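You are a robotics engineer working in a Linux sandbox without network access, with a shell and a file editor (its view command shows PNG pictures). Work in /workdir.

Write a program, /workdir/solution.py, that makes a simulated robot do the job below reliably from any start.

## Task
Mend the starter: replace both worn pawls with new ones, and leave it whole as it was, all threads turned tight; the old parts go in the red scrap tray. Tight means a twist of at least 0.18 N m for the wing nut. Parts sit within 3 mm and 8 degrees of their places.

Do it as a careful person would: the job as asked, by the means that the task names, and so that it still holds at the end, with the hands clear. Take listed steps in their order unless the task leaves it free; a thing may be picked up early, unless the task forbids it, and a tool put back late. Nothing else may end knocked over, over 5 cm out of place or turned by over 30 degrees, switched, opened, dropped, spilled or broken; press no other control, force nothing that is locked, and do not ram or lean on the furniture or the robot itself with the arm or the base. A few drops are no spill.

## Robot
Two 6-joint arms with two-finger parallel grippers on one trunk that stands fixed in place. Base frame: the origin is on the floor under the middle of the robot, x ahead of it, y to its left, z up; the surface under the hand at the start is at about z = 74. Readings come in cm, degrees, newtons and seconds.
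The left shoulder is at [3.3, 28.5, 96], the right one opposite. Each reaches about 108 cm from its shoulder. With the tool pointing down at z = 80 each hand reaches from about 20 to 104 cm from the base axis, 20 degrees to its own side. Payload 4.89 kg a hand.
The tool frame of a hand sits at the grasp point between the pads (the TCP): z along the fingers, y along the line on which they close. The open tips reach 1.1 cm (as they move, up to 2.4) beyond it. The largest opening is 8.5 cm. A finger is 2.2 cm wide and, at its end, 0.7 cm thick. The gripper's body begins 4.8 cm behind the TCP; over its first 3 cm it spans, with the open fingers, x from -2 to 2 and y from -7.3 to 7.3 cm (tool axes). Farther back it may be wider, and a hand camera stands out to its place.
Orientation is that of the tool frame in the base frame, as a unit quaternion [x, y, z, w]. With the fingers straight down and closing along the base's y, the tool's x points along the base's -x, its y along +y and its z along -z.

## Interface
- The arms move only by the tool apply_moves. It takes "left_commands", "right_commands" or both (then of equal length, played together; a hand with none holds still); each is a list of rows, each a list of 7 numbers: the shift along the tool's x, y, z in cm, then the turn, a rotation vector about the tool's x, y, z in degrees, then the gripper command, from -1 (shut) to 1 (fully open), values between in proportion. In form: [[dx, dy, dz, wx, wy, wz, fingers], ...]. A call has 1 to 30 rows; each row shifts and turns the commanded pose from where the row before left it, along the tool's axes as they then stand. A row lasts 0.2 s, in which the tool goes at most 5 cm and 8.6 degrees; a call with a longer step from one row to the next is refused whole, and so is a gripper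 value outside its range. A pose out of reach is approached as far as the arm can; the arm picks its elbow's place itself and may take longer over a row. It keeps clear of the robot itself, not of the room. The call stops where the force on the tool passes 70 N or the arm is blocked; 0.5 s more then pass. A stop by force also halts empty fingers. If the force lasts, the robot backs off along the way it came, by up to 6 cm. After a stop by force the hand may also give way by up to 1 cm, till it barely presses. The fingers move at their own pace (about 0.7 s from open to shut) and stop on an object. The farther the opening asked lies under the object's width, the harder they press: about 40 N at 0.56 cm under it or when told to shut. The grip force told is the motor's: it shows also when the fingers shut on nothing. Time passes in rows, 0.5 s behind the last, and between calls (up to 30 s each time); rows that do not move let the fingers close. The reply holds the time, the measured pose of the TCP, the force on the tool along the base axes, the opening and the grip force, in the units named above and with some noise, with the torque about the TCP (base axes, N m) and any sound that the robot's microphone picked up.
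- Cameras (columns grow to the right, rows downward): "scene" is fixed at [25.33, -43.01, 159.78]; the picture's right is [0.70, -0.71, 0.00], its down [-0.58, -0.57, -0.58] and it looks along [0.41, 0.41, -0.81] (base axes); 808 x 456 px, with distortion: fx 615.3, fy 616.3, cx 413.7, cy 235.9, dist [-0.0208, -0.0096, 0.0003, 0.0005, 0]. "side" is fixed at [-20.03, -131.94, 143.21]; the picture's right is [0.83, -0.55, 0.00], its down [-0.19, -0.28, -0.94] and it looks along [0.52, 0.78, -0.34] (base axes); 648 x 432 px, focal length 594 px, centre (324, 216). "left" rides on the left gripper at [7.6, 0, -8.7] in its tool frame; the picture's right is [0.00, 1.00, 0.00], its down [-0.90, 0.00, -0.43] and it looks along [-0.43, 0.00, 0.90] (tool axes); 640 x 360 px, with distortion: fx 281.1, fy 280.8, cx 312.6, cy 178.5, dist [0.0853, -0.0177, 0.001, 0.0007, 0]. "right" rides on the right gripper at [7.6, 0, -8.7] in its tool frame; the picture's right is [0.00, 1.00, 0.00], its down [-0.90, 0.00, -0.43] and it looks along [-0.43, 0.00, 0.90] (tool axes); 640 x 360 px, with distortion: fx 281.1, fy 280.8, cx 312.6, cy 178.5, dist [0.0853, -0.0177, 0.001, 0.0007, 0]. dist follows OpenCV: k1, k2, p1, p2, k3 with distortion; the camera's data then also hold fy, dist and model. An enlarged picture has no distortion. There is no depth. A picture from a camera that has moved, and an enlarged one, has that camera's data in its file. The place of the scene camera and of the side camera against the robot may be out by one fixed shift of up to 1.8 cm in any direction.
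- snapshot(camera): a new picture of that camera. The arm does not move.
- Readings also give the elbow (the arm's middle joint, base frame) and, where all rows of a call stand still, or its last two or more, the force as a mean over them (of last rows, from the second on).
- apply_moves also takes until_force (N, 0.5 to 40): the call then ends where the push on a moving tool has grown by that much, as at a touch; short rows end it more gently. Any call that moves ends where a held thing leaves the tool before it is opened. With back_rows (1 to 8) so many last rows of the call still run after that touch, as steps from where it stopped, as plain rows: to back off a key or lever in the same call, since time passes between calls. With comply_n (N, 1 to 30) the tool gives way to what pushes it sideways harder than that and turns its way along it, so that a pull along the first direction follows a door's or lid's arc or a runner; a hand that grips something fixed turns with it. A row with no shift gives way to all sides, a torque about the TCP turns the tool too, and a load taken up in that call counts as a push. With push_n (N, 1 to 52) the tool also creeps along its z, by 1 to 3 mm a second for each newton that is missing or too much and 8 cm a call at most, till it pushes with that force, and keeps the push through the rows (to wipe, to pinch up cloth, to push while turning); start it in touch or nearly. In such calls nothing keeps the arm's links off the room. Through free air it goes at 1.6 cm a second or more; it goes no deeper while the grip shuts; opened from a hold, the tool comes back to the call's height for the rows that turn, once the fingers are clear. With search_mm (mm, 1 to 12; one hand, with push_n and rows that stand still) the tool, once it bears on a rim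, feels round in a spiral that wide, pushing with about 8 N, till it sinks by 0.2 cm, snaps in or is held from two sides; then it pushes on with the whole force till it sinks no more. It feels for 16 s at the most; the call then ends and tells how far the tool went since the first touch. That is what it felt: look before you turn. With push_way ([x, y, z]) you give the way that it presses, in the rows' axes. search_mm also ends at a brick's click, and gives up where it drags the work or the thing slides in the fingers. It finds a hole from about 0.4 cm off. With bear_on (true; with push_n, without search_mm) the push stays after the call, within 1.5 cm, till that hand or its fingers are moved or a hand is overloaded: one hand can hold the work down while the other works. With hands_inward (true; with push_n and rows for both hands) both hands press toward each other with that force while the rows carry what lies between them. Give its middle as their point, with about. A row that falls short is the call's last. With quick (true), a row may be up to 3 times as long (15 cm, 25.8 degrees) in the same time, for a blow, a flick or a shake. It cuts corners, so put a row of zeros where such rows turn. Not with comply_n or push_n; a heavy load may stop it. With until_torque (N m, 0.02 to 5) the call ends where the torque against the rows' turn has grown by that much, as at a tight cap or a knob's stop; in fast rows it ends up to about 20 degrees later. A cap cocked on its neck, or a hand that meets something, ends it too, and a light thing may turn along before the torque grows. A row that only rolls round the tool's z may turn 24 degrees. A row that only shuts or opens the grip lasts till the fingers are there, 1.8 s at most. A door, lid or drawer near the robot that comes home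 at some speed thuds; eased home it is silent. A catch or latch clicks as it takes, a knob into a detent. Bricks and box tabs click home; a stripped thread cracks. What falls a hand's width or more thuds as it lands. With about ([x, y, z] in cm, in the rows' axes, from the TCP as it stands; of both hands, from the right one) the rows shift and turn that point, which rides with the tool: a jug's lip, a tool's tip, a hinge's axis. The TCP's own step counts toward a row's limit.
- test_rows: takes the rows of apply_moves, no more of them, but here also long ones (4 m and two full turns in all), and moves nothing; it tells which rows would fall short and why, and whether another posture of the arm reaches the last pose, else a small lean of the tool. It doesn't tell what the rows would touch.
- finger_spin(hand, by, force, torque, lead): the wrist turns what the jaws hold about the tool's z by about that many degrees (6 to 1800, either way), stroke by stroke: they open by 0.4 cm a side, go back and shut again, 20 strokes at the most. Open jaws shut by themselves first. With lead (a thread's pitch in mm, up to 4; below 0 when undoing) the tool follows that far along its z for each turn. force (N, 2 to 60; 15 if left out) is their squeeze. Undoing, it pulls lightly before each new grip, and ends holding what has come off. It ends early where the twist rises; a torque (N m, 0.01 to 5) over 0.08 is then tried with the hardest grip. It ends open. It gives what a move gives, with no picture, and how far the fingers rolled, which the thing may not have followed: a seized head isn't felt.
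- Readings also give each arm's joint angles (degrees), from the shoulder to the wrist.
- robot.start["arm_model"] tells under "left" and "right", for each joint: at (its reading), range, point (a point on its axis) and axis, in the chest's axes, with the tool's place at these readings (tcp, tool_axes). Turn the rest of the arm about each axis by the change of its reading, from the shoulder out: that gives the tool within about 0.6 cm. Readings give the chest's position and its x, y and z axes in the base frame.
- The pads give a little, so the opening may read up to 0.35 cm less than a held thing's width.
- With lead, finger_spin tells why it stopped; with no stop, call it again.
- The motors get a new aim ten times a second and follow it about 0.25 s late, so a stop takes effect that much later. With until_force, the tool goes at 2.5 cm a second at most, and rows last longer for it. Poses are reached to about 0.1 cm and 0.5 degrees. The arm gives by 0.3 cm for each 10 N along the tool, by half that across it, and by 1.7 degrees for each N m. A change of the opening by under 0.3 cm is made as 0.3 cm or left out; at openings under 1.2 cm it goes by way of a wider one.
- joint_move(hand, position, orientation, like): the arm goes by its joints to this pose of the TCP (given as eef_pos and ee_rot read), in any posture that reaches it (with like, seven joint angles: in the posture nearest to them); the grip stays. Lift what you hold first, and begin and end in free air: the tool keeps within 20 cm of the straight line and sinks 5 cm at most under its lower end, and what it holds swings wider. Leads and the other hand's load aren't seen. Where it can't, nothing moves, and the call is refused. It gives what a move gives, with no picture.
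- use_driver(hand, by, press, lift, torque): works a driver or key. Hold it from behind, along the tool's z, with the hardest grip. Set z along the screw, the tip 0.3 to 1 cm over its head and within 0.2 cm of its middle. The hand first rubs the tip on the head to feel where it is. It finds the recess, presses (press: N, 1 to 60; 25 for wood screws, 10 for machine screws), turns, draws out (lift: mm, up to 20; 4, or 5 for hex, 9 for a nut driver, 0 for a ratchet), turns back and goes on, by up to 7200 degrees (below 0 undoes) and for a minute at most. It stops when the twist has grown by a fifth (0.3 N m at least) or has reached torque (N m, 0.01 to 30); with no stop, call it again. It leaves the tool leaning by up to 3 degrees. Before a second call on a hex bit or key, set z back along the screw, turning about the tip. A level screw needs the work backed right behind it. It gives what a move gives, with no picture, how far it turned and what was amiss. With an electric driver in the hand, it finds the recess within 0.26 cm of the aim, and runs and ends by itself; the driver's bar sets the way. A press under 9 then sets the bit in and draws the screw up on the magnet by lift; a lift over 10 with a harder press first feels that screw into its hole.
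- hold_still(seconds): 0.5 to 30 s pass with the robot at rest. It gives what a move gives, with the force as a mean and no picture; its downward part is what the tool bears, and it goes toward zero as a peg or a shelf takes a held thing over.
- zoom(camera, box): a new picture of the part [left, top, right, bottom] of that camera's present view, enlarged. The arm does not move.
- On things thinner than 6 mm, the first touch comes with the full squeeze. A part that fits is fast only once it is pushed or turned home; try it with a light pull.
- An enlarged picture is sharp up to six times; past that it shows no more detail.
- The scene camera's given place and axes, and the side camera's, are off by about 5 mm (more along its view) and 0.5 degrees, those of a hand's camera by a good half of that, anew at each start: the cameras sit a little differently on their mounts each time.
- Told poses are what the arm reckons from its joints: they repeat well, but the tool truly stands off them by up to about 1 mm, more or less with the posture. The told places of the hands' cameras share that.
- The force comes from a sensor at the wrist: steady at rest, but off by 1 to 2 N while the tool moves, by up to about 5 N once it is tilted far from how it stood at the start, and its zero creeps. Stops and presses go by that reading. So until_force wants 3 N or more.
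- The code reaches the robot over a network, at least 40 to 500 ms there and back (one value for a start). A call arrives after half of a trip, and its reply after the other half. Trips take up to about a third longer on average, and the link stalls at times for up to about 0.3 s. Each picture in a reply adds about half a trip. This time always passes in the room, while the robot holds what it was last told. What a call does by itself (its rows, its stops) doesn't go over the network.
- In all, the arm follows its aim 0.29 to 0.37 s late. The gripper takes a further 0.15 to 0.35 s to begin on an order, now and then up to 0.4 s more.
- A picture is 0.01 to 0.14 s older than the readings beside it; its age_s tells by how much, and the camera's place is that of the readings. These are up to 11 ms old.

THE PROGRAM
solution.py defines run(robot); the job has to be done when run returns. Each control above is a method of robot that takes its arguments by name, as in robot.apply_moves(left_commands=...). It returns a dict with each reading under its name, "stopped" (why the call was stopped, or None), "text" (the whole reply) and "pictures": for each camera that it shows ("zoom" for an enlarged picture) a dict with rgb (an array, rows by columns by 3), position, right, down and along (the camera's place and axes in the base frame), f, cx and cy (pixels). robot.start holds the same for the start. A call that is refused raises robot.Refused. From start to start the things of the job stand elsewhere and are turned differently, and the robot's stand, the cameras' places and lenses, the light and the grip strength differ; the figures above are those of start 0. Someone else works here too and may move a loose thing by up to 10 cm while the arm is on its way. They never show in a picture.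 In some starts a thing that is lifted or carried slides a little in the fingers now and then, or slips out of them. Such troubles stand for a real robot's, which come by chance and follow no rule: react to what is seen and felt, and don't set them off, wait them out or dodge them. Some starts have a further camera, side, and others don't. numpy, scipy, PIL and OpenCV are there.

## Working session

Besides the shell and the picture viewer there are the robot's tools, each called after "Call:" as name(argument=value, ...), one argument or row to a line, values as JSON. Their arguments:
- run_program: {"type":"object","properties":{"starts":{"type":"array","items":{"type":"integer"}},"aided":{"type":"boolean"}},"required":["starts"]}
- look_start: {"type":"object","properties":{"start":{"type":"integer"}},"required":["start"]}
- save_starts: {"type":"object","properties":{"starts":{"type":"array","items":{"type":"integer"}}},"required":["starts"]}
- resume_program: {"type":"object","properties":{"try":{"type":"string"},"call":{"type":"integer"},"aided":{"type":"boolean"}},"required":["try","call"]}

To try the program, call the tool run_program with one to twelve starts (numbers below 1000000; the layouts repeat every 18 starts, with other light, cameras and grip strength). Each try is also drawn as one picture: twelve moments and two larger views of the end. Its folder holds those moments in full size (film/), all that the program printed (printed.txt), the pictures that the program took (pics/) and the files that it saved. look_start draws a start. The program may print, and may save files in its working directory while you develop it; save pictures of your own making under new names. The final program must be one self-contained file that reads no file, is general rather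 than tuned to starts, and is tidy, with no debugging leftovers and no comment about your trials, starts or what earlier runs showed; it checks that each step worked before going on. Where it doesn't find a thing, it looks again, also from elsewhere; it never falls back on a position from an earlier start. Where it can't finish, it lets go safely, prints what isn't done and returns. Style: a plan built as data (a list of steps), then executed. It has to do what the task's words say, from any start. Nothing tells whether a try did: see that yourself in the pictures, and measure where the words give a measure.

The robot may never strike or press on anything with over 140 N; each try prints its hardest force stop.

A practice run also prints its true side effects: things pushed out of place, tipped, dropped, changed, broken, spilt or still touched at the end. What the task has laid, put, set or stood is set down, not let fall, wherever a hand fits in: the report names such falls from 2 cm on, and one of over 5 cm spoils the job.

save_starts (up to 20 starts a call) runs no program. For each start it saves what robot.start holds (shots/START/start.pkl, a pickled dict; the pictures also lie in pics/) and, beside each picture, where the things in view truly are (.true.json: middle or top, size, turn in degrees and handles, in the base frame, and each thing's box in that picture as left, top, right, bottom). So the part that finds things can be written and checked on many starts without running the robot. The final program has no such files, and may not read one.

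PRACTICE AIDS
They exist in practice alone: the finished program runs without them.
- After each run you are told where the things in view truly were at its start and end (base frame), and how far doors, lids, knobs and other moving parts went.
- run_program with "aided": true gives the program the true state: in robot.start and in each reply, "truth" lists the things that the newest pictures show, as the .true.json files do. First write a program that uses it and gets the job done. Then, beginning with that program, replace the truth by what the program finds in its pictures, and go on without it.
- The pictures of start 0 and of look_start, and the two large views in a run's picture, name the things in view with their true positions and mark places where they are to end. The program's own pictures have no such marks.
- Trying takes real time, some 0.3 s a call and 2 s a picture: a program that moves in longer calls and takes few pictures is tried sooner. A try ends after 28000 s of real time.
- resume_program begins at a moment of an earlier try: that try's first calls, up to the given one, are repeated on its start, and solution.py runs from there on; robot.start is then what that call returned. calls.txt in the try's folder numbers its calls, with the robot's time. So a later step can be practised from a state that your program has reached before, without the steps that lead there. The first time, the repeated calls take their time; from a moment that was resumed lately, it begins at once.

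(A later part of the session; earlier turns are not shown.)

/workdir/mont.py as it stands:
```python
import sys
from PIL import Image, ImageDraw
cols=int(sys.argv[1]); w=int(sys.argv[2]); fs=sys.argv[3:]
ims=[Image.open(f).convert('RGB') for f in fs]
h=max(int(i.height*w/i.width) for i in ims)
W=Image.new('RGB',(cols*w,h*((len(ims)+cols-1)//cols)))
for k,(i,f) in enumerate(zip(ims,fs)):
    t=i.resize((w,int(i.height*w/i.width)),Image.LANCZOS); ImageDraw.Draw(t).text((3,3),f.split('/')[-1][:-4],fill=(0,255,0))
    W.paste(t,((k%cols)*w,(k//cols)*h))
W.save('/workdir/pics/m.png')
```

View /workdir/pics/m.png

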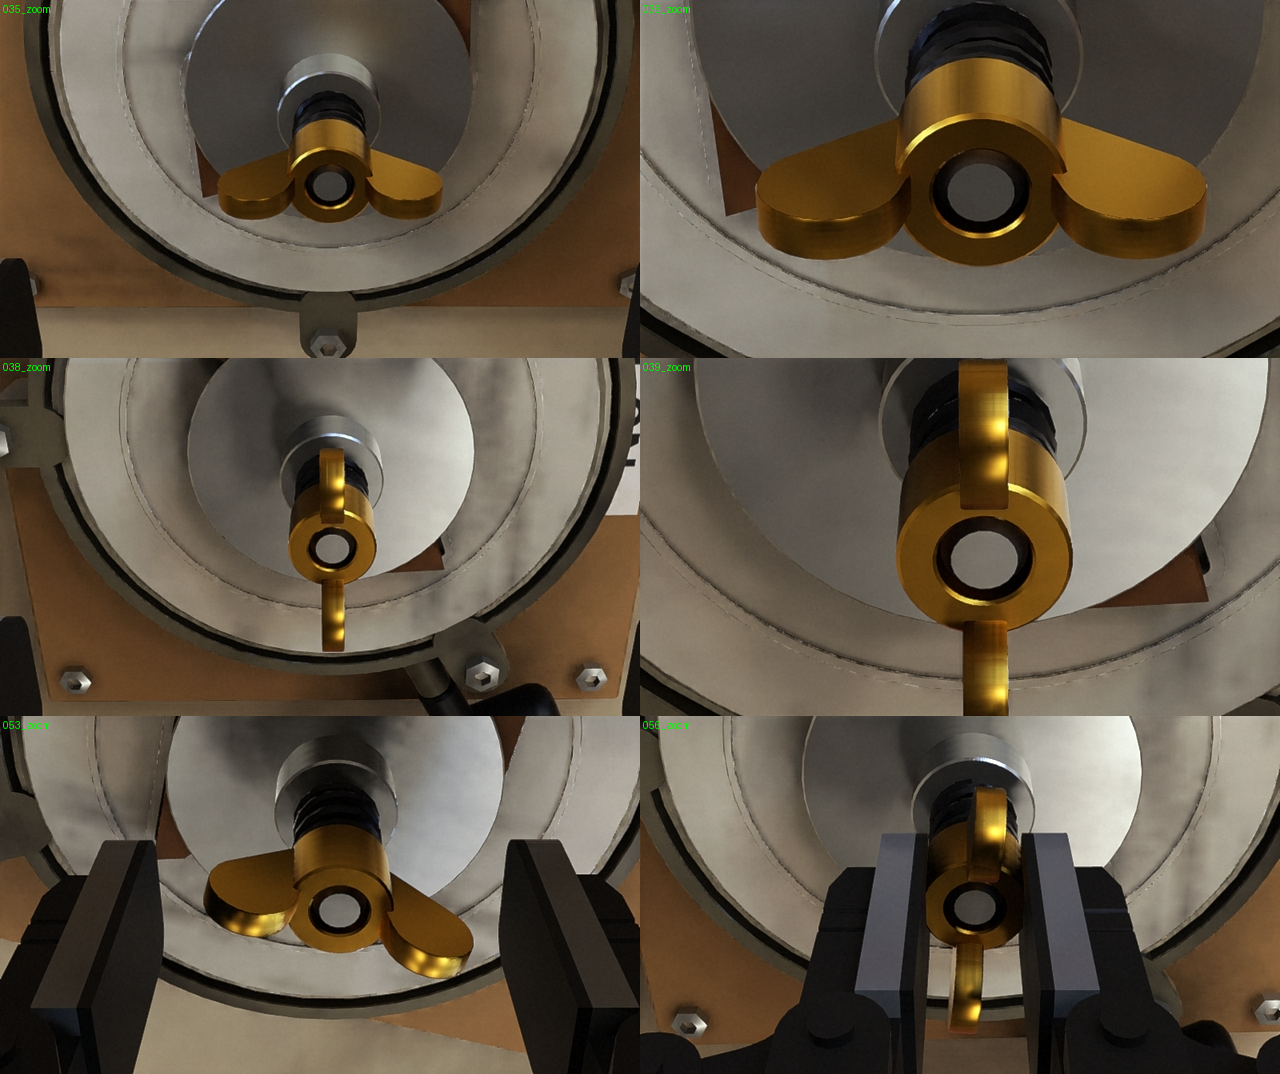

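```bash
cd /workdir; cat > lib0.py <<'E'
import numpy as np, cv2, json, pickle
from scipy.spatial.transform import Rotation as Rot
from PIL import Image

def down(yaw=0.0, pitch=0.0):
    return Rot.from_euler('z', yaw, degrees=True) * Rot.from_quat([0, 1, 0, 0]) * Rot.from_euler('y', pitch, degrees=True)

def wrap(a): return (a + 180) % 360 - 180

class Arm:
    def __init__(s, robot, side):
        s.r, s.side = robot, side
        s.sync(robot.start)
        s.g = min(1.0, robot.start[side + '_width'] / 8.5 * 2 - 1)
        if robot.start[side + '_gripper_force'] > 5: s.g = -1.0
    def sync(s, rep):
        s.last = rep
        s.p = np.array(rep[s.side + '_eef_pos'], float)
        s.R = Rot.from_quat(rep[s.side + '_ee_rot'])
        q = rep[s.side + '_joint angles']
        y = s.R.apply([0, 1, 0]); yaw = np.degrees(np.arctan2(-y[0], y[1]))
        g = (q[0] - q[6]) * (1 if s.side == 'right' else -1)
        s.yaw = g + wrap(yaw - g)
        z = Rot.from_euler('z', -s.yaw, degrees=True).apply(s.R.apply([0, 0, 1]))
        s.pitch = -np.degrees(np.arctan2(z[0], -z[2]))
        if abs(s.pitch) < 2: s.pitch = 0
    def move(s, p=None, yaw=None, pitch=None, w=None, step=4.5, turn=8.0, still=0, quiet=False, **kw):
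        p = s.p if p is None else np.array(p, float)
        yaw = s.yaw if yaw is None else yaw
        pitch = s.pitch if pitch is None else pitch
        if w is not None: s.g = float(np.clip(w / 8.5 * 2 - 1, -1, 1))
        n = int(max(1, np.ceil(np.linalg.norm(p - s.p) / step), np.ceil(np.hypot(yaw - s.yaw, pitch - s.pitch) / turn)))
        rows, Ri = [], s.R
        for i in range(1, n + 1):
            Rn = down(s.yaw + (yaw - s.yaw) * i / n, s.pitch + (pitch - s.pitch) * i / n)
            rows.append([float(v) for v in [*Ri.inv().apply((p - s.p) / n), *np.degrees((Ri.inv() * Rn).as_rotvec()), s.g]])
            Ri = Rn
        rows += [[0]*6 + [s.g]] * still
        for i in range(0, len(rows), 30):
            rep = s.r.apply_moves(**{s.side + '_commands': rows[i:i + 30]}, **kw)
            if rep['stopped']: break
        s.last = rep
        if rep['stopped'] or 'push_n' in kw: s.sync(rep)
        else: s.p, s.R, s.yaw, s.pitch = p, Ri, yaw, pitch
        k = s.side
        if not quiet or rep['stopped']:
            print('mv', k[0], np.round(p, 2), round(yaw), '->', rep[k + '_eef_pos'], 'F', rep[k + '_contact_force'], 'M', rep[k + '_moment'], 'w', rep[k + '_width'], rep[k + '_gripper_force'], (rep['stopped'] or '')[:70], 't', rep['time_s'], [l for l in rep['text'].split('\n') if 'sound' in l or 'heard' in l])
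        return rep
    def z(s, z, **kw): return s.move([s.p[0], s.p[1], z], **kw)

def zoom_at(robot, A, P, half=53.3, tag=None):
    p = A.p + A.R.apply([7.6, 0, -8.7])
    v = A.R.inv().apply(np.array(P) - p)
    x, y, z = v[1], v @ [-0.9025, 0, -0.4309], v @ [-0.4309, 0, 0.9025]
    u, w = 312.6 + 281 * x / z, 178.5 + 281 * y / z
    u = float(np.clip(u, half, 640 - half)); w = float(np.clip(w, half * 9 / 16, 360 - half * 9 / 16))
    rep = robot.zoom(camera=A.side, box=[u - half, w - half * 9 / 16, u + half, w + half * 9 / 16])
    if tag:
        pickle.dump(dict(pic=rep['pictures']['zoom'], truth=rep.get('truth'), pos=rep[A.side + '_eef_pos'], rot=rep[A.side + '_ee_rot'], width=rep[A.side + '_width']), open(tag + '.pkl', 'wb'))
        Image.fromarray(rep['pictures']['zoom']['rgb']).save(tag + '.png')
    return rep

def tr(rep, name):
    return [(t['centre'], t['yaw'], t['tilt']) for t in rep.get('truth', []) if t['name'] == name]
E
cat lib0.py > solution.py; cat >> solution.py <<'E'

def run(robot):
    T = {t['name']: t for t in robot.start['truth']}
    c = np.array(T['wing nut']['centre'])
    R = Arm(robot, 'right'); L = Arm(robot, 'left')
    for yaw in (0, -90, 90, 180):
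        R.move([c[0], c[1], 88], yaw, still=2)
        zoom_at(robot, R, c, 107, f'cal{yaw}_3')
        zoom_at(robot, R, c, 53.3, f'cal{yaw}_6')
    R.move(yaw=-90, w=5.4, turn=23)
    z = 84.85
    for k in range(14):
        R.z(z, step=1, quiet=True)
        R.move(w=0, still=5)
        for j in range(3):
            R.move(yaw=R.yaw + 60, turn=20 if k else 10)
        rep = robot.hold_still(seconds=0.5)
        rep = zoom_at(robot, R, c, 107)
        print('STROKE', k, tr(rep, 'wing nut'), tr(rep, 'brake spring'), rep['right_contact_force'], rep['right_eef_pos'])
        rep = R.z(z + 0.5, step=0.1, until_force=4)
        if not rep['stopped']:
            print('OFF'); break
        R.move(w=5.4, still=5, quiet=True)
        R.move([c[0], c[1], z], yaw=-90, turn=8, quiet=True)
        z += 0.06
    R.z(89, step=1)
    rep = zoom_at(robot, R, c, 107, 'off')
    print(tr(rep, 'wing nut'), tr(rep, 'brake spring'))
E
```

```text
(no output)
```

Call:
run_program(
  starts=[0],
  aided=true,
)

```text
start 0: the program crashed; ended at 3 s after 2 calls; force stops 0; side effects: none; picture: runs/004_start0/film.png
truly, at the start (base frame, cm): new pawl middle [50.2, -25.5, 74.5], turned 15.0 degrees; new pawl middle [79.0, -20.4, 74.5], turned -110.0 degrees; cam plate middle [65.5, -5.0, 80.0], turned -90.0 degrees; brake spring middle [65.5, -5.0, 81.4], turned -90.0 degrees; wing nut middle [65.5, -5.0, 83.2], turned -90.0 degrees; worn pawl middle [66.5, -7.5, 78.8], turned -90.0 degrees; worn pawl middle [64.5, -2.5, 78.8], turned 90.0 degrees; red scrap tray top [64.7, 18.6, 74.4], turned -88.0 degrees; scrap tray middle [64.7, 18.6, 75.5], turned -88.0 degrees; leaflet middle [95.4, -2.8, 87.3], turned -84.0 degrees
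truly, at the end (base frame, cm): new pawl middle [50.2, -25.5, 74.5], turned 15.0 degrees; new pawl middle [79.0, -20.4, 74.5], turned -110.0 degrees; cam plate middle [65.5, -5.0, 80.0], turned -90.0 degrees; brake spring middle [65.5, -5.0, 81.4], turned -90.0 degrees; wing nut middle [65.5, -5.0, 83.2], turned -90.0 degrees; worn pawl middle [66.5, -7.5, 78.8], turned -90.0 degrees; worn pawl middle [64.5, -2.5, 78.8], turned 90.0 degrees; red scrap tray top [64.7, 18.6, 74.4], turned -88.0 degrees; scrap tray middle [64.7, 18.6, 75.5], turned -88.0 degrees; leaflet middle [95.4, -2.8, 87.3], turned -84.0 degrees
mv r [65.5 -5.  88. ] 0 -> [65.5, -4.97, 87.94] F [-0.1, -0.1, 0.4] M [0.02, -0.04, 0.01] w 8.5 0.1  t 2.5 []
Traceback (most recent call last):
  File "solution.py", line 72, in run
    zoom_at(robot, R, c, 107, f'cal{yaw}_3')
    ~~~~~~~^^^^^^^^^^^^^^^^^^^^^^^^^^^^^^^^^
  File "solution.py", line 59, in zoom_at
    pickle.dump(dict(pic=rep['pictures']['zoom'], truth=rep.get('truth'), pos=rep[A.side + '_eef_pos'], rot=rep[A.side + '_ee_rot'], width=rep[A.side + '_width']), open(tag + '.pkl', 'wb'))
                                                                              ~~~^^^^^^^^^^^^^^^^^^^^^
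KeyError: 'right_eef_pos'
```

```bash
cd /workdir; python3 - <<'E'
for f in ('lib0.py','solution.py'):
    s=open(f).read()
    s=s.replace("pos=rep[A.side + '_eef_pos'], rot=rep[A.side + '_ee_rot'], width=rep[A.side + '_width'])","pos=A.last[A.side + '_eef_pos'], rot=A.last[A.side + '_ee_rot'], width=A.last[A.side + '_width'])")
    s=s.replace("""        rep = robot.hold_still(seconds=0.5)
        rep = zoom_at(robot, R, c, 107)
        print('STROKE', k, tr(rep, 'wing nut'), tr(rep, 'brake spring'), rep['right_contact_force'], rep['right_eef_pos'])""","""        r0 = robot.hold_still(seconds=0.5)
        rep = zoom_at(robot, R, c, 107)
        print('STROKE', k, tr(rep, 'wing nut'), tr(rep, 'brake spring'), r0['right_contact_force'], r0['right_eef_pos'])""")
    open(f,'w').write(s)
E
```

```text
(no output)
```

Call:
run_program(
  starts=[0],
  aided=true,
)

```text
start 0: the program ran to its end; ended at 246 s after 143 calls; force stops 0; side effects: starter nut is still touched; picture: runs/005_start0/film.png
truly, at the start (base frame, cm): new pawl middle [50.2, -25.5, 74.5], turned 15.0 degrees; new pawl middle [79.0, -20.4, 74.5], turned -110.0 degrees; cam plate middle [65.5, -5.0, 80.0], turned -90.0 degrees; brake spring middle [65.5, -5.0, 81.4], turned -90.0 degrees; wing nut middle [65.5, -5.0, 83.2], turned -90.0 degrees; worn pawl middle [66.5, -7.5, 78.8], turned -90.0 degrees; worn pawl middle [64.5, -2.5, 78.8], turned 90.0 degrees; red scrap tray top [64.7, 18.6, 74.4], turned -88.0 degrees; scrap tray middle [64.7, 18.6, 75.5], turned -88.0 degrees; leaflet middle [95.4, -2.8, 87.3], turned -84.0 degrees
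truly, at the end (base frame, cm): new pawl middle [50.2, -25.5, 74.5], turned 15.0 degrees; new pawl middle [79.0, -20.4, 74.5], turned -110.0 degrees; cam plate middle [65.5, -5.0, 80.0], turned -90.0 degrees; brake spring middle [65.5, -5.0, 81.4], turned -90.0 degrees; wing nut middle [65.6, -5.0, 87.4], turned 90.0 degrees; worn pawl middle [66.5, -7.5, 78.8], turned -90.0 degrees; worn pawl middle [64.5, -2.5, 78.8], turned 90.0 degrees; red scrap tray top [64.7, 18.6, 74.4], turned -88.0 degrees; scrap tray middle [64.7, 18.6, 75.5], turned -88.0 degrees; leaflet middle [95.4, -2.8, 87.3], turned -84.0 degrees
(right hand): the force on the tool changed by as muc t 191.4 []
mv r [65.5  -5.   85.45] -90 -> [65.43, -5.02, 85.29] F [-2.9, -0.7, 0.8] M [0.05, 0.08, 0.01] w 1.48 39.8  t 202.9 []
mv r [65.5  -5.   85.45] -30 -> [65.43, -5.01, 85.31] F [0.5, 0.1, 0.5] M [0.03, 0.07, -0.02] w 1.48 39.6  t 204.2 []
mv r [65.5  -5.   85.45] 30 -> [65.43, -5.0, 85.33] F [0.1, 0.3, 0.1] M [-0.02, -0.01, -0.02] w 1.48 39.8  t 205.6 []
mv r [65.5  -5.   85.45] 90 -> [65.44, -4.97, 85.36] F [-0.5, 0.3, 0.0] M [-0.02, 0.01, -0.04] w 1.48 40.0  t 207.0 []
STROKE 10 [([65.5, -5.0, 83.9], 90.0, 0)] [([65.5, -5.0, 81.4], -90.0, 0)] [-0.1, 0.2, 0.3] [65.44, -4.97, 85.36]
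mv r [65.5  -5.   85.95] 90 -> [65.44, -4.97, 85.36] F [0.0, -0.1, 0.2] M [0.01, 0.03, -0.01] w 1.48 40.0 stopped in row 4 (right hand): the force on the tool changed by as muc t 209.5 []
mv r [65.5  -5.   85.51] -90 -> [65.46, -5.0, 85.43] F [-2.5, 0.0, 0.1] M [0.01, 0.03, 0.01] w 1.48 40.0  t 220.4 []
mv r [65.5  -5.   85.51] -30 -> [65.45, -5.0, 85.45] F [0.0, 0.3, 0.6] M [-0.03, 0.05, -0.03] w 1.48 40.1  t 221.7 []
mv r [65.5  -5.   85.51] 30 -> [65.45, -5.0, 85.47] F [0.2, 0.7, 0.4] M [-0.1, 0.02, -0.04] w 1.48 40.0  t 223.0 []
mv r [65.5  -5.   85.51] 90 -> [65.45, -4.99, 85.47] F [-0.5, 0.1, 2.0] M [-0.05, 0.0, -0.03] w 1.48 39.4  t 224.4 []
STROKE 11 [([65.5, -5.0, 84.0], -90.0, 0)] [([65.5, -5.0, 81.4], -90.0, 0)] [-0.5, -0.1, 2.5] [65.45, -4.99, 85.47]
mv r [65.5  -5.   86.01] 90 -> [65.45, -4.99, 85.47] F [-0.2, 0.2, 0.0] M [-0.03, -0.01, 0.03] w 1.48 39.6 stopped in row 5 (right hand): the force on the tool changed by as muc t 227.0 []
mv r [65.5  -5.   85.57] -90 -> [65.45, -4.99, 85.51] F [-2.7, -0.1, 0.7] M [0.02, 0.0, 0.0] w 1.48 39.9  t 237.9 []
mv r [65.5  -5.   85.57] -30 -> [65.49, -4.99, 85.52] F [-0.4, 0.3, 0.3] M [0.0, -0.04, 0.01] w 1.48 39.5  t 239.2 []
mv r [65.5  -5.   85.57] 30 -> [65.49, -4.99, 85.52] F [-0.4, 0.3, 0.4] M [-0.01, 0.0, 0.0] w 1.48 40.1  t 240.5 []
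mv r [65.5  -5.   85.57] 90 -> [65.48, -4.98, 85.52] F [-0.5, 0.3, 1.1] M [-0.02, 0.03, -0.01] w 1.48 39.9  t 241.9 []
STROKE 12 [([65.5, -5.0, 84.0], 90.0, 1)] [([65.5, -5.0, 81.4], -90.0, 0)] [-0.2, -0.1, 0.6] [65.48, -4.98, 85.52]
mv r [65.5  -5.   86.07] 90 -> [65.44, -5.01, 86.03] F [0.2, 0.2, 0.1] M [-0.03, 0.03, -0.01] w 1.48 39.7  t 244.8 []
OFF
mv r [65.5 -5.  89. ] 90 -> [65.47, -4.97, 89.0] F [0.1, 0.3, 0.1] M [-0.04, 0.0, -0.01] w 1.48 39.8  t 246.1 []
[([65.5, -5.0, 87.4], 90.0, 1)] [([65.5, -5.0, 81.4], -90.0, 0)]
```

```bash
cd /workdir; cut -c1-170 runs/005_start0/printed.txt | sed -n 5,20p;  grep STROKE runs/005_start0/printed.txt; tail -4 runs/005_start0/calls.txt; ls runs/005_start0
```

```text
mv r [65.5 -5.  88. ] -90 -> [65.51, -5.02, 87.98] F [0.0, 0.1, 0.2] M [-0.02, -0.01, -0.01] w 5.42 0.2  t 20.4 []
mv r [65.5  -5.   84.85] -90 -> [65.45, -5.0, 84.81] F [-3.0, 0.4, 0.4] M [0.03, -0.09, 0.01] w 1.48 39.9  t 24.6 []
mv r [65.5  -5.   84.85] -30 -> [65.45, -5.01, 84.83] F [-0.4, 0.3, 0.8] M [-0.01, -0.05, -0.02] w 1.48 39.9  t 26.5 []
mv r [65.5  -5.   84.85] 30 -> [65.45, -4.99, 84.85] F [-0.2, 0.4, 0.0] M [-0.03, -0.02, -0.04] w 1.48 40.0  t 28.4 []
mv r [65.5  -5.   84.85] 90 -> [65.44, -4.98, 84.86] F [-0.5, 0.4, 0.1] M [-0.03, -0.06, -0.03] w 1.48 40.5  t 30.4 []
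STROKE 0 [([65.5, -5.0, 83.3], 90.0, 0)] [([65.5, -5.0, 81.4], -90.0, 0)] [-0.3, 0.1, 0.1] [65.44, -4.98, 84.86]
mv r [65.5  -5.   85.35] 90 -> [65.44, -4.98, 84.86] F [-0.4, -0.2, 0.2] M [0.02, 0.01, 0.02] w 1.48 39.3 stopped in row 4 (right hand): the force on the tool changed by 
mv r [65.5  -5.   84.91] -90 -> [65.44, -4.99, 84.88] F [-1.5, 0.2, -0.1] M [-0.03, 0.0, 0.01] w 1.48 39.5  t 43.6 []
mv r [65.5  -5.   84.91] -30 -> [65.44, -4.99, 84.9] F [0.1, 0.1, 0.3] M [-0.02, 0.05, -0.03] w 1.48 39.8  t 44.9 []
mv r [65.5  -5.   84.91] 30 -> [65.44, -4.99, 84.92] F [-0.2, -0.5, 0.0] M [0.08, -0.04, -0.02] w 1.48 39.8  t 46.3 []
mv r [65.5  -5.   84.91] 90 -> [65.45, -4.99, 84.94] F [-0.3, -0.3, 0.2] M [0.02, -0.03, -0.03] w 1.48 40.5  t 47.6 []
STROKE 1 [([65.5, -5.0, 83.3], -90.0, 0)] [([65.5, -5.0, 81.4], -90.0, 0)] [0.1, 0.2, 0.1] [65.45, -4.99, 84.94]
mv r [65.5  -5.   85.41] 90 -> [65.45, -4.99, 84.94] F [-0.7, 0.0, 0.0] M [-0.03, -0.02, 0.02] w 1.48 40.0 stopped in row 4 (right hand): the force on the tool changed by
mv r [65.5  -5.   84.97] -90 -> [65.44, -4.96, 84.98] F [-2.4, -0.2, 0.0] M [-0.01, 0.08, 0.01] w 1.48 39.7  t 60.8 []
mv r [65.5  -5.   84.97] -30 -> [65.42, -4.98, 85.0] F [-3.3, 1.3, 0.7] M [0.03, -0.08, -0.05] w 1.48 40.1  t 62.1 []
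mv r [65.5  -5.   84.97] 30 -> [65.42, -5.0, 85.02] F [-3.4, -2.1, 0.2] M [0.02, 0.04, -0.03] w 1.48 40.2  t 63.6 []
STROKE 0 [([65.5, -5.0, 83.3], 90.0, 0)] [([65.5, -5.0, 81.4], -90.0, 0)] [-0.3, 0.1, 0.1] [65.44, -4.98, 84.86]
STROKE 1 [([65.5, -5.0, 83.3], -90.0, 0)] [([65.5, -5.0, 81.4], -90.0, 0)] [0.1, 0.2, 0.1] [65.45, -4.99, 84.94]
STROKE 2 [([65.5, -5.0, 83.4], 90.0, 0)] [([65.5, -5.0, 81.4], -90.0, 0)] [-3.6, -2.1, 0.6] [65.45, -5.01, 85.05]
STROKE 3 [([65.5, -5.0, 83.5], -90.0, 0)] [([65.5, -5.0, 81.4], -90.0, 0)] [-0.2, -0.1, 2.6] [65.44, -4.98, 85.17]
STROKE 4 [([65.5, -5.0, 83.5], 90.0, 0)] [([65.5, -5.0, 81.4], -90.0, 0)] [-0.6, -0.1, 2.6] [65.47, -5.0, 85.11]
STROKE 5 [([65.5, -5.0, 83.6], -90.0, 0)] [([65.5, -5.0, 81.4], -90.0, 0)] [-0.7, 0.0, 0.1] [65.44, -4.99, 85.19]
STROKE 6 [([65.5, -5.0, 83.6], 90.0, 0)] [([65.5, -5.0, 81.4], -90.0, 0)] [-2.7, 1.0, 2.9] [65.44, -4.96, 85.36]
STROKE 7 [([65.5, -5.0, 83.7], -90.0, 0)] [([65.5, -5.0, 81.4], -90.0, 0)] [-2.4, 1.5, 3.5] [65.44, -4.99, 85.28]
STROKE 8 [([65.5, -5.0, 83.8], 90.0, 0)] [([65.5, -5.0, 81.4], -90.0, 0)] [-0.6, -0.2, 2.4] [65.45, -4.99, 85.43]
STROKE 9 [([65.5, -5.0, 83.8], -90.0, 0)] [([65.5, -5.0, 81.4], -90.0, 0)] [-2.3, 2.2, 0.0] [65.45, -4.96, 85.52]
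STROKE 10 [([65.5, -5.0, 83.9], 90.0, 0)] [([65.5, -5.0, 81.4], -90.0, 0)] [-0.1, 0.2, 0.3] [65.44, -4.97, 85.36]
STROKE 11 [([65.5, -5.0, 84.0], -90.0, 0)] [([65.5, -5.0, 81.4], -90.0, 0)] [-0.5, -0.1, 2.5] [65.45, -4.99, 85.47]
STROKE 12 [([65.5, -5.0, 84.0], 90.0, 1)] [([65.5, -5.0, 81.4], -90.0, 0)] [-0.2, -0.1, 0.6] [65.48, -4.98, 85.52]
140 243.0 s zoom
141 244.8 s apply_moves
142 246.1 s apply_moves
143 246.1 s zoom
cal-90_3.pkl
cal-90_3.png
cal-90_6.pkl
cal-90_6.png
cal0_3.pkl
cal0_3.png
cal0_6.pkl
cal0_6.png
cal180_3.pkl
cal180_3.png
cal180_6.pkl
cal180_6.png
cal90_3.pkl
cal90_3.png
cal90_6.pkl
cal90_6.png
calls.txt
film
film.png
off.pkl
off.png
pics
printed.txt
solution.py
```

```bash
cd /workdir; cat lib0.py > solution.py; cat >> solution.py <<'E'

def run(robot):
    c = np.array([65.5, -5.0, 83.2])
    R = Arm(robot, 'right'); L = Arm(robot, 'left')
    def inhand(tag, dz=2.0, half=53.3):
        R.move(still=1, quiet=True)
        return zoom_at(robot, R, R.p - [0, 0, dz], half, tag)
    def park(xy, z, tag, name, h, half=53.3, w=3.0):
        R.move([xy[0], xy[1], 89], 0)
        R.z(z + 0.6)
        R.z(z - 0.4, step=0.1, until_force=4)
        R.move(w=w, still=5)
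        R.z(80, still=1)
        rep = zoom_at(robot, R, [xy[0], xy[1], 74 + h], half, tag + '_table'); print(name, tr(rep, name))
        R.move([xy[0] - 3, xy[1], 78.5], pitch=-35, still=1)
        rep = zoom_at(robot, R, [xy[0], xy[1], 74 + h], half, tag + '_side')
        R.move([xy[0], xy[1], 89], pitch=0)
    inhand('nut_hand')
    park((60, -32), 76.55, 'nut', 'wing nut', 1.0)
    R.move([c[0], c[1], 86.5], 0, w=3.0, still=2)
    zoom_at(robot, R, c - [0, 0, 1], 53.3, 'spring_on')
    R.z(83.27, step=1); R.move(w=0, still=5)
    R.z(87, step=0.5)
    rep = inhand('spring_hand'); print(tr(rep, 'brake spring'))
    park((68, -32), 76.67, 'spring', 'brake spring', 1.0)
    R.move([c[0], c[1], 86.5], 0, w=3.5, still=2)
    zoom_at(robot, R, c - [0, 0, 2], 70, 'plate_on')
    R.z(82.25, step=1); R.move(w=0, still=5)
    R.z(87, step=0.5)
    rep = inhand('plate_hand', half=100); print(tr(rep, 'cam plate'))
    park((60, -22), 76.95, 'plate', 'cam plate', 0.7, 90, 3.5)
    R.move([c[0], c[1], 86.5], 0, w=8.5, still=4)
    zoom_at(robot, R, c - [0, 0, 3], 90, 'worn_on')
    R.move([c[0] + 1, c[1] - 2.5, 84.5], 0, w=2.2, still=4)
    zoom_at(robot, R, [c[0] + 1, c[1] - 2.5, 79.3], 53.3, 'worn_a')
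    R.z(81.0, step=0.2, until_force=4); R.move(w=0, still=5)
    rep = inhand('worn_grip')
    R.z(87, step=0.5)
    rep = inhand('worn_hand'); print(tr(rep, 'worn pawl'))
    park((68, -22), 76.8, 'worn', 'worn pawl', 0.7)
    R.move([c[0], c[1], 86.5], 0, w=8.5, still=4)
    zoom_at(robot, R, c - [0, 0, 3], 90, 'pin_on')
    R.move([c[0] + 1, c[1] - 2.5, 83], 0, w=4, still=4)
    zoom_at(robot, R, [c[0] + 1, c[1] - 2.5, 78.6], 53.3, 'pin_a')
    R.move([c[0] - 5, c[1], 84], pitch=-35, w=8.5, still=3)
    zoom_at(robot, R, c - [0, 0, 3], 110, 'pin_side')
    R.move([c[0], c[1], 89], pitch=0)
    P = np.array([50.2, -25.5, 74.8])
    R.move([P[0], P[1], 89], 105)
    R.z(80, still=1); zoom_at(robot, R, P, 53.3, 'new_table')
    R.move([P[0] + 5, P[1] - 1.3, 78], 105); R.move([P[0] - 1.5, P[1] + 6, 78], 105, still=1); zoom_at(robot, R, P, 53.3, 'new_top')
    R.move([P[0], P[1], 79], 15, still=1); zoom_at(robot, R, P, 53.3, 'new_cross')
E
```

```text
(no output)
```

Call:
resume_program(
  try="runs/005_start0",
  call=142,
  aided=true,
)

```text
start 0: the program ran to its end; ended at 351 s after 78 calls; force stops 4, the hardest at 99 N; side effects: none; picture: runs/006_start0/film.png
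truly, at the start (base frame, cm): new pawl middle [50.2, -25.5, 74.5], turned 15.0 degrees; new pawl middle [79.0, -20.4, 74.5], turned -110.0 degrees; cam plate middle [65.5, -5.0, 80.0], turned -90.0 degrees; brake spring middle [65.5, -5.0, 81.4], turned -90.0 degrees; wing nut middle [65.5, -5.0, 83.2], turned -90.0 degrees; worn pawl middle [66.5, -7.5, 78.8], turned -90.0 degrees; worn pawl middle [64.5, -2.5, 78.8], turned 90.0 degrees; red scrap tray top [64.7, 18.6, 74.4], turned -88.0 degrees; scrap tray middle [64.7, 18.6, 75.5], turned -88.0 degrees; leaflet middle [95.4, -2.8, 87.3], turned -84.0 degrees
truly, at the end (base frame, cm): new pawl middle [50.2, -25.5, 74.5], turned 15.0 degrees; new pawl middle [79.0, -20.4, 74.5], turned -110.0 degrees; cam plate middle [60.0, -22.0, 74.7], turned -90.0 degrees; brake spring middle [68.0, -32.1, 74.8], turned -90.0 degrees; wing nut middle [60.0, -32.0, 75.0], turned 0.0 degrees; worn pawl middle [66.5, -7.6, 78.8], turned -91.0 degrees; worn pawl middle [64.5, -2.5, 78.8], turned 90.0 degrees; red scrap tray top [64.7, 18.6, 74.4], turned -88.0 degrees; scrap tray middle [64.7, 18.6, 75.5], turned -88.0 degrees
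32.9, 0.1] M [0.53, 0.11, -0.24] w 0.74 39.9  t 317.6 []
mv r [66.35 -5.93 87.  ] 0 -> [66.33, -5.06, 85.08] F [13.7, 37.7, -43.0] M [0.63, -0.65, -0.46] w 0.74 39.8  t 320.6 []
[([66.5, -7.5, 78.8], -90.0, 0), ([64.5, -2.5, 78.8], 90.0, 0)]
mv r [ 68. -22.  89.] 0 -> [66.32, -5.08, 85.08] F [2.5, 2.9, -1.9] M [0.06, 0.05, -0.1] w 0.74 39.3 stopped in row 2 (right hand): the force on the tool passed its limit  t 322.9 []
mv r [66.32 -5.08 77.4 ] 0 -> [66.38, -5.02, 84.87] F [-4.5, -1.1, 5.0] M [0.14, 0.01, -0.04] w 0.7 39.6 stopped in row 2 (right hand): the force on the tool passed its limit  t 323.9 []
mv r [66.38 -5.02 76.4 ] 0 -> [66.39, -5.01, 84.86] F [-4.9, -0.2, 2.2] M [0.1, -0.02, -0.06] w 0.7 40.1 stopped in row 3 (right hand): the force on the tool changed by as muc t 325.1 []
mv r [66.39 -5.01 84.86] 0 -> [66.51, -5.03, 84.88] F [0.0, -0.4, 0.7] M [0.06, -0.01, 0.01] w 3.04 0.0  t 327.4 []
mv r [66.39 -5.01 80.  ] 0 -> [66.63, -4.97, 81.58] F [-6.3, -2.2, 33.6] M [-0.29, 0.48, -0.03] w 3.16 4.3  t 328.8 []
worn pawl [([66.5, -7.5, 78.8], -90.0, 3), ([64.5, -2.5, 78.8], 90.0, 3)]
mv r [ 65.  -22.   78.5] 0 -> [66.38, -6.1, 81.65] F [-0.9, 10.7, 8.3] M [-0.12, 0.21, -0.23] w 3.28 7.4 stopped in row 3 (right hand): the force on the tool passed its limit  t 330.1 []
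mv r [ 68. -22.  89.] 0 -> [66.39, -6.86, 81.6] F [2.6, 3.4, 0.0] M [0.06, 0.0, -0.06] w 4.49 0.6 stopped in row 3 (right hand): the force on the tool passed its limit  t 331.7 []
mv r [65.5 -5.  86.5] 0 -> [65.54, -5.15, 86.52] F [0.7, 0.0, 0.5] M [0.0, 0.09, 0.01] w 8.5 0.0  t 333.6 []
mv r [66.5 -7.5 83. ] 0 -> [66.43, -6.8, 83.29] F [0.1, 21.8, 4.9] M [0.36, 0.07, -0.21] w 4.29 11.5  t 335.6 []
mv r [60.5 -5.  84. ] 0 -> [60.49, -5.2, 84.04] F [2.4, 0.4, 1.5] M [-0.03, 0.37, 0.0] w 8.5 0.0  t 337.9 []
mv r [65.5 -5.  89. ] 0 -> [65.53, -5.13, 89.05] F [0.0, 0.4, 0.0] M [-0.06, -0.02, -0.01] w 8.5 0.1  t 339.9 []
mv r [ 50.2 -25.5  89. ] 105 -> [50.31, -25.74, 89.06] F [0.3, 0.8, 0.8] M [-0.11, 0.03, 0.0] w 8.5 0.0  t 343.4 []
mv r [ 50.2 -25.5  80. ] 105 -> [50.32, -25.7, 80.01] F [0.5, 0.2, 0.5] M [-0.03, 0.07, 0.01] w 8.5 0.1  t 344.7 []
mv r [ 55.2 -26.8  78. ] 105 -> [55.3, -26.95, 78.02] F [0.0, 0.3, 0.3] M [-0.06, -0.02, 0.0] w 8.5 0.1  t 346.1 []
mv r [ 48.7 -19.5  78. ] 105 -> [48.78, -19.71, 78.03] F [0.6, -0.2, 0.3] M [0.04, 0.08, 0.0] w 8.5 0.1  t 347.6 []
mv r [ 50.2 -25.5  79. ] 15 -> [50.34, -25.7, 79.0] F [-0.1, 0.6, 0.0] M [-0.08, -0.02, -0.01] w 8.5 0.1  t 351.2 []
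```

```bash
cd /workdir; cut -c1-200 runs/006_start0/printed.txt | head -52; p=runs/006_start0; python3 mont.py 3 500 $p/{nut_hand,nut_table,nut_side,spring_on,spring_hand,spring_table,spring_side,plate_on,plate_hand,plate_table,plate_side,worn_on,worn_a,worn_grip,pin_side}.png
```

```text
mv r [ 60. -32.  89.] 0 -> [59.91, -31.97, 88.92] F [-0.2, 0.1, 0.3] M [-0.02, -0.03, 0.01] w 1.48 39.0  t 250.6 []
mv r [ 60.   -32.    77.15] 0 -> [59.91, -31.93, 77.04] F [0.4, 0.5, 0.2] M [-0.07, 0.04, 0.0] w 1.48 39.3  t 251.9 []
mv r [ 60.   -32.    76.15] 0 -> [59.95, -31.94, 76.56] F [-0.1, 0.2, 0.8] M [-0.03, -0.05, 0.0] w 1.48 40.1 stopped in row 9 (right hand): the force on the tool changed by as muc t 254.2 []
mv r [ 59.95 -31.94  76.56] 0 -> [59.95, -31.93, 76.56] F [-0.2, 0.5, 0.6] M [-0.06, -0.05, 0.0] w 3.0 0.0  t 256.1 []
mv r [ 59.95 -31.94  80.  ] 0 -> [59.92, -31.92, 79.96] F [0.0, 0.1, 0.1] M [-0.01, -0.01, -0.01] w 3.0 0.1  t 257.2 []
wing nut [([60.0, -32.0, 75.0], 0.0, 0)]
mv r [ 57.  -32.   78.5] 0 -> [56.98, -32.03, 78.47] F [1.8, 0.3, 1.9] M [-0.02, 0.33, 0.01] w 3.0 0.0  t 259.4 []
mv r [ 60. -32.  89.] 0 -> [59.92, -32.01, 88.98] F [0.3, 0.1, -0.1] M [-0.02, 0.02, -0.01] w 3.0 0.1  t 261.3 []
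mv r [65.5 -5.  86.5] 0 -> [65.48, -4.96, 86.4] F [0.1, -0.2, 0.7] M [0.01, -0.01, 0.0] w 3.0 0.1  t 263.8 []
mv r [65.5  -5.   83.27] 0 -> [65.55, -4.97, 83.19] F [0.0, 0.4, 0.8] M [-0.05, 0.0, 0.01] w 3.0 0.0  t 265.6 []
mv r [65.5  -5.   83.27] 0 -> [65.55, -4.98, 83.18] F [-0.5, 0.5, 0.8] M [-0.06, -0.07, 0.01] w 1.48 39.7  t 268.1 []
mv r [65.5 -5.  87. ] 0 -> [65.56, -4.99, 86.96] F [0.3, -0.2, -0.1] M [0.03, 0.05, -0.02] w 1.48 39.8  t 270.4 []
[([65.5, -5.0, 85.2], -90.0, 0)]
mv r [ 68. -32.  89.] 0 -> [67.99, -32.03, 89.07] F [0.1, 0.9, 0.6] M [-0.12, 0.01, 0.01] w 1.48 38.9  t 273.9 []
mv r [ 68.   -32.    77.27] 0 -> [68.09, -32.02, 77.3] F [0.1, 0.3, 0.3] M [-0.04, 0.01, 0.02] w 1.48 39.5  t 275.2 []
mv r [ 68.   -32.    76.27] 0 -> [68.05, -32.03, 76.57] F [0.2, 0.2, 1.5] M [-0.01, 0.01, 0.0] w 1.48 39.7 stopped in row 10 (right hand): the force on the tool changed by as mu t 277.9 []
mv r [ 68.05 -32.03  76.57] 0 -> [68.06, -32.03, 76.57] F [0.3, 0.0, 0.9] M [0.0, 0.04, 0.01] w 2.96 0.0  t 279.9 []
mv r [ 68.05 -32.03  80.  ] 0 -> [68.05, -32.02, 80.02] F [0.7, 0.0, 0.1] M [0.0, 0.08, -0.02] w 2.96 0.1  t 281.0 []
brake spring [([68.0, -32.1, 74.8], -90.0, 0)]
mv r [ 65.  -32.   78.5] 0 -> [64.99, -32.04, 78.52] F [2.0, 0.2, 1.6] M [-0.02, 0.34, 0.01] w 2.96 0.1  t 283.1 []
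mv r [ 68. -32.  89.] 0 -> [68.02, -31.98, 88.99] F [0.0, 0.0, 0.1] M [0.0, -0.01, 0.01] w 2.96 0.1  t 285.1 []
mv r [65.5 -5.  86.5] 0 -> [65.62, -4.97, 86.51] F [-0.2, -0.1, 0.9] M [0.02, -0.04, 0.0] w 3.47 0.1  t 287.6 []
mv r [65.5  -5.   82.25] 0 -> [65.67, -4.99, 82.26] F [0.3, 0.4, 1.0] M [-0.07, 0.03, 0.0] w 3.47 0.0  t 289.6 []
mv r [65.5  -5.   82.25] 0 -> [65.61, -4.94, 82.27] F [0.0, -0.3, -0.1] M [-0.04, 0.0, 0.0] w 2.03 39.9  t 292.1 []
mv r [65.5 -5.  87. ] 0 -> [65.62, -4.99, 87.11] F [0.0, 0.4, -0.4] M [-0.06, -0.01, -0.01] w 2.03 39.9  t 294.8 []
[([65.5, -5.0, 84.8], -90.0, 0)]
mv r [ 60. -22.  89.] 0 -> [60.03, -21.97, 89.04] F [0.1, 0.6, -0.4] M [-0.1, 0.01, -0.01] w 2.03 39.9  t 297.7 []
mv r [ 60.   -22.    77.55] 0 -> [60.0, -21.9, 77.59] F [0.0, -0.1, -0.2] M [0.02, -0.01, 0.01] w 2.03 39.9  t 299.0 []
mv r [ 60.   -22.    76.55] 0 -> [60.06, -21.92, 76.92] F [0.4, -0.4, 1.1] M [0.0, 0.03, 0.01] w 2.03 39.6 stopped in row 10 (right hand): the force on the tool changed by as mu t 301.6 []
mv r [ 60.06 -21.92  76.92] 0 -> [60.06, -21.92, 76.92] F [0.3, 0.2, 0.8] M [-0.03, 0.05, 0.01] w 3.47 0.0  t 303.9 []
mv r [ 60.06 -21.92  80.  ] 0 -> [60.05, -21.97, 80.03] F [0.4, 0.2, 0.3] M [-0.02, 0.05, -0.02] w 3.47 0.0  t 305.0 []
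cam plate [([60.0, -22.0, 74.7], -90.0, 0)]
mv r [ 57.  -22.   78.5] 0 -> [56.93, -22.03, 78.51] F [1.7, 0.4, 1.6] M [-0.03, 0.32, 0.0] w 3.47 0.0  t 307.2 []
mv r [ 60. -22.  89.] 0 -> [59.97, -22.09, 89.03] F [-0.1, 0.2, 0.1] M [-0.03, -0.03, 0.0] w 3.47 0.1  t 309.1 []
mv r [65.5 -5.  86.5] 0 -> [65.42, -5.03, 86.52] F [0.0, 0.0, 0.4] M [0.01, -0.03, 0.0] w 8.5 0.0  t 311.7 []
mv r [66.5 -7.5 84.5] 0 -> [66.36, -6.11, 84.97] F [1.3, 40.7, 4.8] M [0.77, 0.11, -0.38] w 2.77 20.7  t 314.3 []
mv r [66.5 -7.5 81. ] 0 -> [66.35, -5.93, 84.97] F [0.6, 10.3, 0.5] M [0.13, 0.04, -0.09] w 2.38 4.4 stopped in row 3 (right hand): the force on the tool changed by as muc t 315.6 []
mv r [66.35 -5.93 84.97] 0 -> [66.33, -5.05, 85.08] F [3.8, 32.9, 0.1] M [0.53, 0.11, -0.24] w 0.74 39.9  t 317.6 []
mv r [66.35 -5.93 87.  ] 0 -> [66.33, -5.06, 85.08] F [13.7, 37.7, -43.0] M [0.63, -0.65, -0.46] w 0.74 39.8  t 320.6 []
[([66.5, -7.5, 78.8], -90.0, 0), ([64.5, -2.5, 78.8], 90.0, 0)]
mv r [ 68. -22.  89.] 0 -> [66.32, -5.08, 85.08] F [2.5, 2.9, -1.9] M [0.06, 0.05, -0.1] w 0.74 39.3 stopped in row 2 (right hand): the force on the tool passed its limit  t 322.9 []
mv r [66.32 -5.08 77.4 ] 0 -> [66.38, -5.02, 84.87] F [-4.5, -1.1, 5.0] M [0.14, 0.01, -0.04] w 0.7 39.6 stopped in row 2 (right hand): the force on the tool passed its limit  t 323.9 []
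mv r [66.38 -5.02 76.4 ] 0 -> [66.39, -5.01, 84.86] F [-4.9, -0.2, 2.2] M [0.1, -0.02, -0.06] w 0.7 40.1 stopped in row 3 (right hand): the force on the tool changed by as muc t 325.1 []
mv r [66.39 -5.01 84.86] 0 -> [66.51, -5.03, 84.88] F [0.0, -0.4, 0.7] M [0.06, -0.01, 0.01] w 3.04 0.0  t 327.4 []
mv r [66.39 -5.01 80.  ] 0 -> [66.63, -4.97, 81.58] F [-6.3, -2.2, 33.6] M [-0.29, 0.48, -0.03] w 3.16 4.3  t 328.8 []
worn pawl [([66.5, -7.5, 78.8], -90.0, 3), ([64.5, -2.5, 78.8], 90.0, 3)]
mv r [ 65.  -22.   78.5] 0 -> [66.38, -6.1, 81.65] F [-0.9, 10.7, 8.3] M [-0.12, 0.21, -0.23] w 3.28 7.4 stopped in row 3 (right hand): the force on the tool passed its limit  t 330.1 []
mv r [ 68. -22.  89.] 0 -> [66.39, -6.86, 81.6] F [2.6, 3.4, 0.0] M [0.06, 0.0, -0.06] w 4.49 0.6 stopped in row 3 (right hand): the force on the tool passed its limit  t 331.7 []
mv r [65.5 -5.  86.5] 0 -> [65.54, -5.15, 86.52] F [0.7, 0.0, 0.5] M [0.0, 0.09, 0.01] w 8.5 0.0  t 333.6 []
mv r [66.5 -7.5 83. ] 0 -> [66.43, -6.8, 83.29] F [0.1, 21.8, 4.9] M [0.36, 0.07, -0.21] w 4.29 11.5  t 335.6 []
mv r [60.5 -5.  84. ] 0 -> [60.49, -5.2, 84.04] F [2.4, 0.4, 1.5] M [-0.03, 0.37, 0.0] w 8.5 0.0  t 337.9 []
mv r [65.5 -5.  89. ] 0 -> [65.53, -5.13, 89.05] F [0.0, 0.4, 0.0] M [-0.06, -0.02, -0.01] w 8.5 0.1  t 339.9 []
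```

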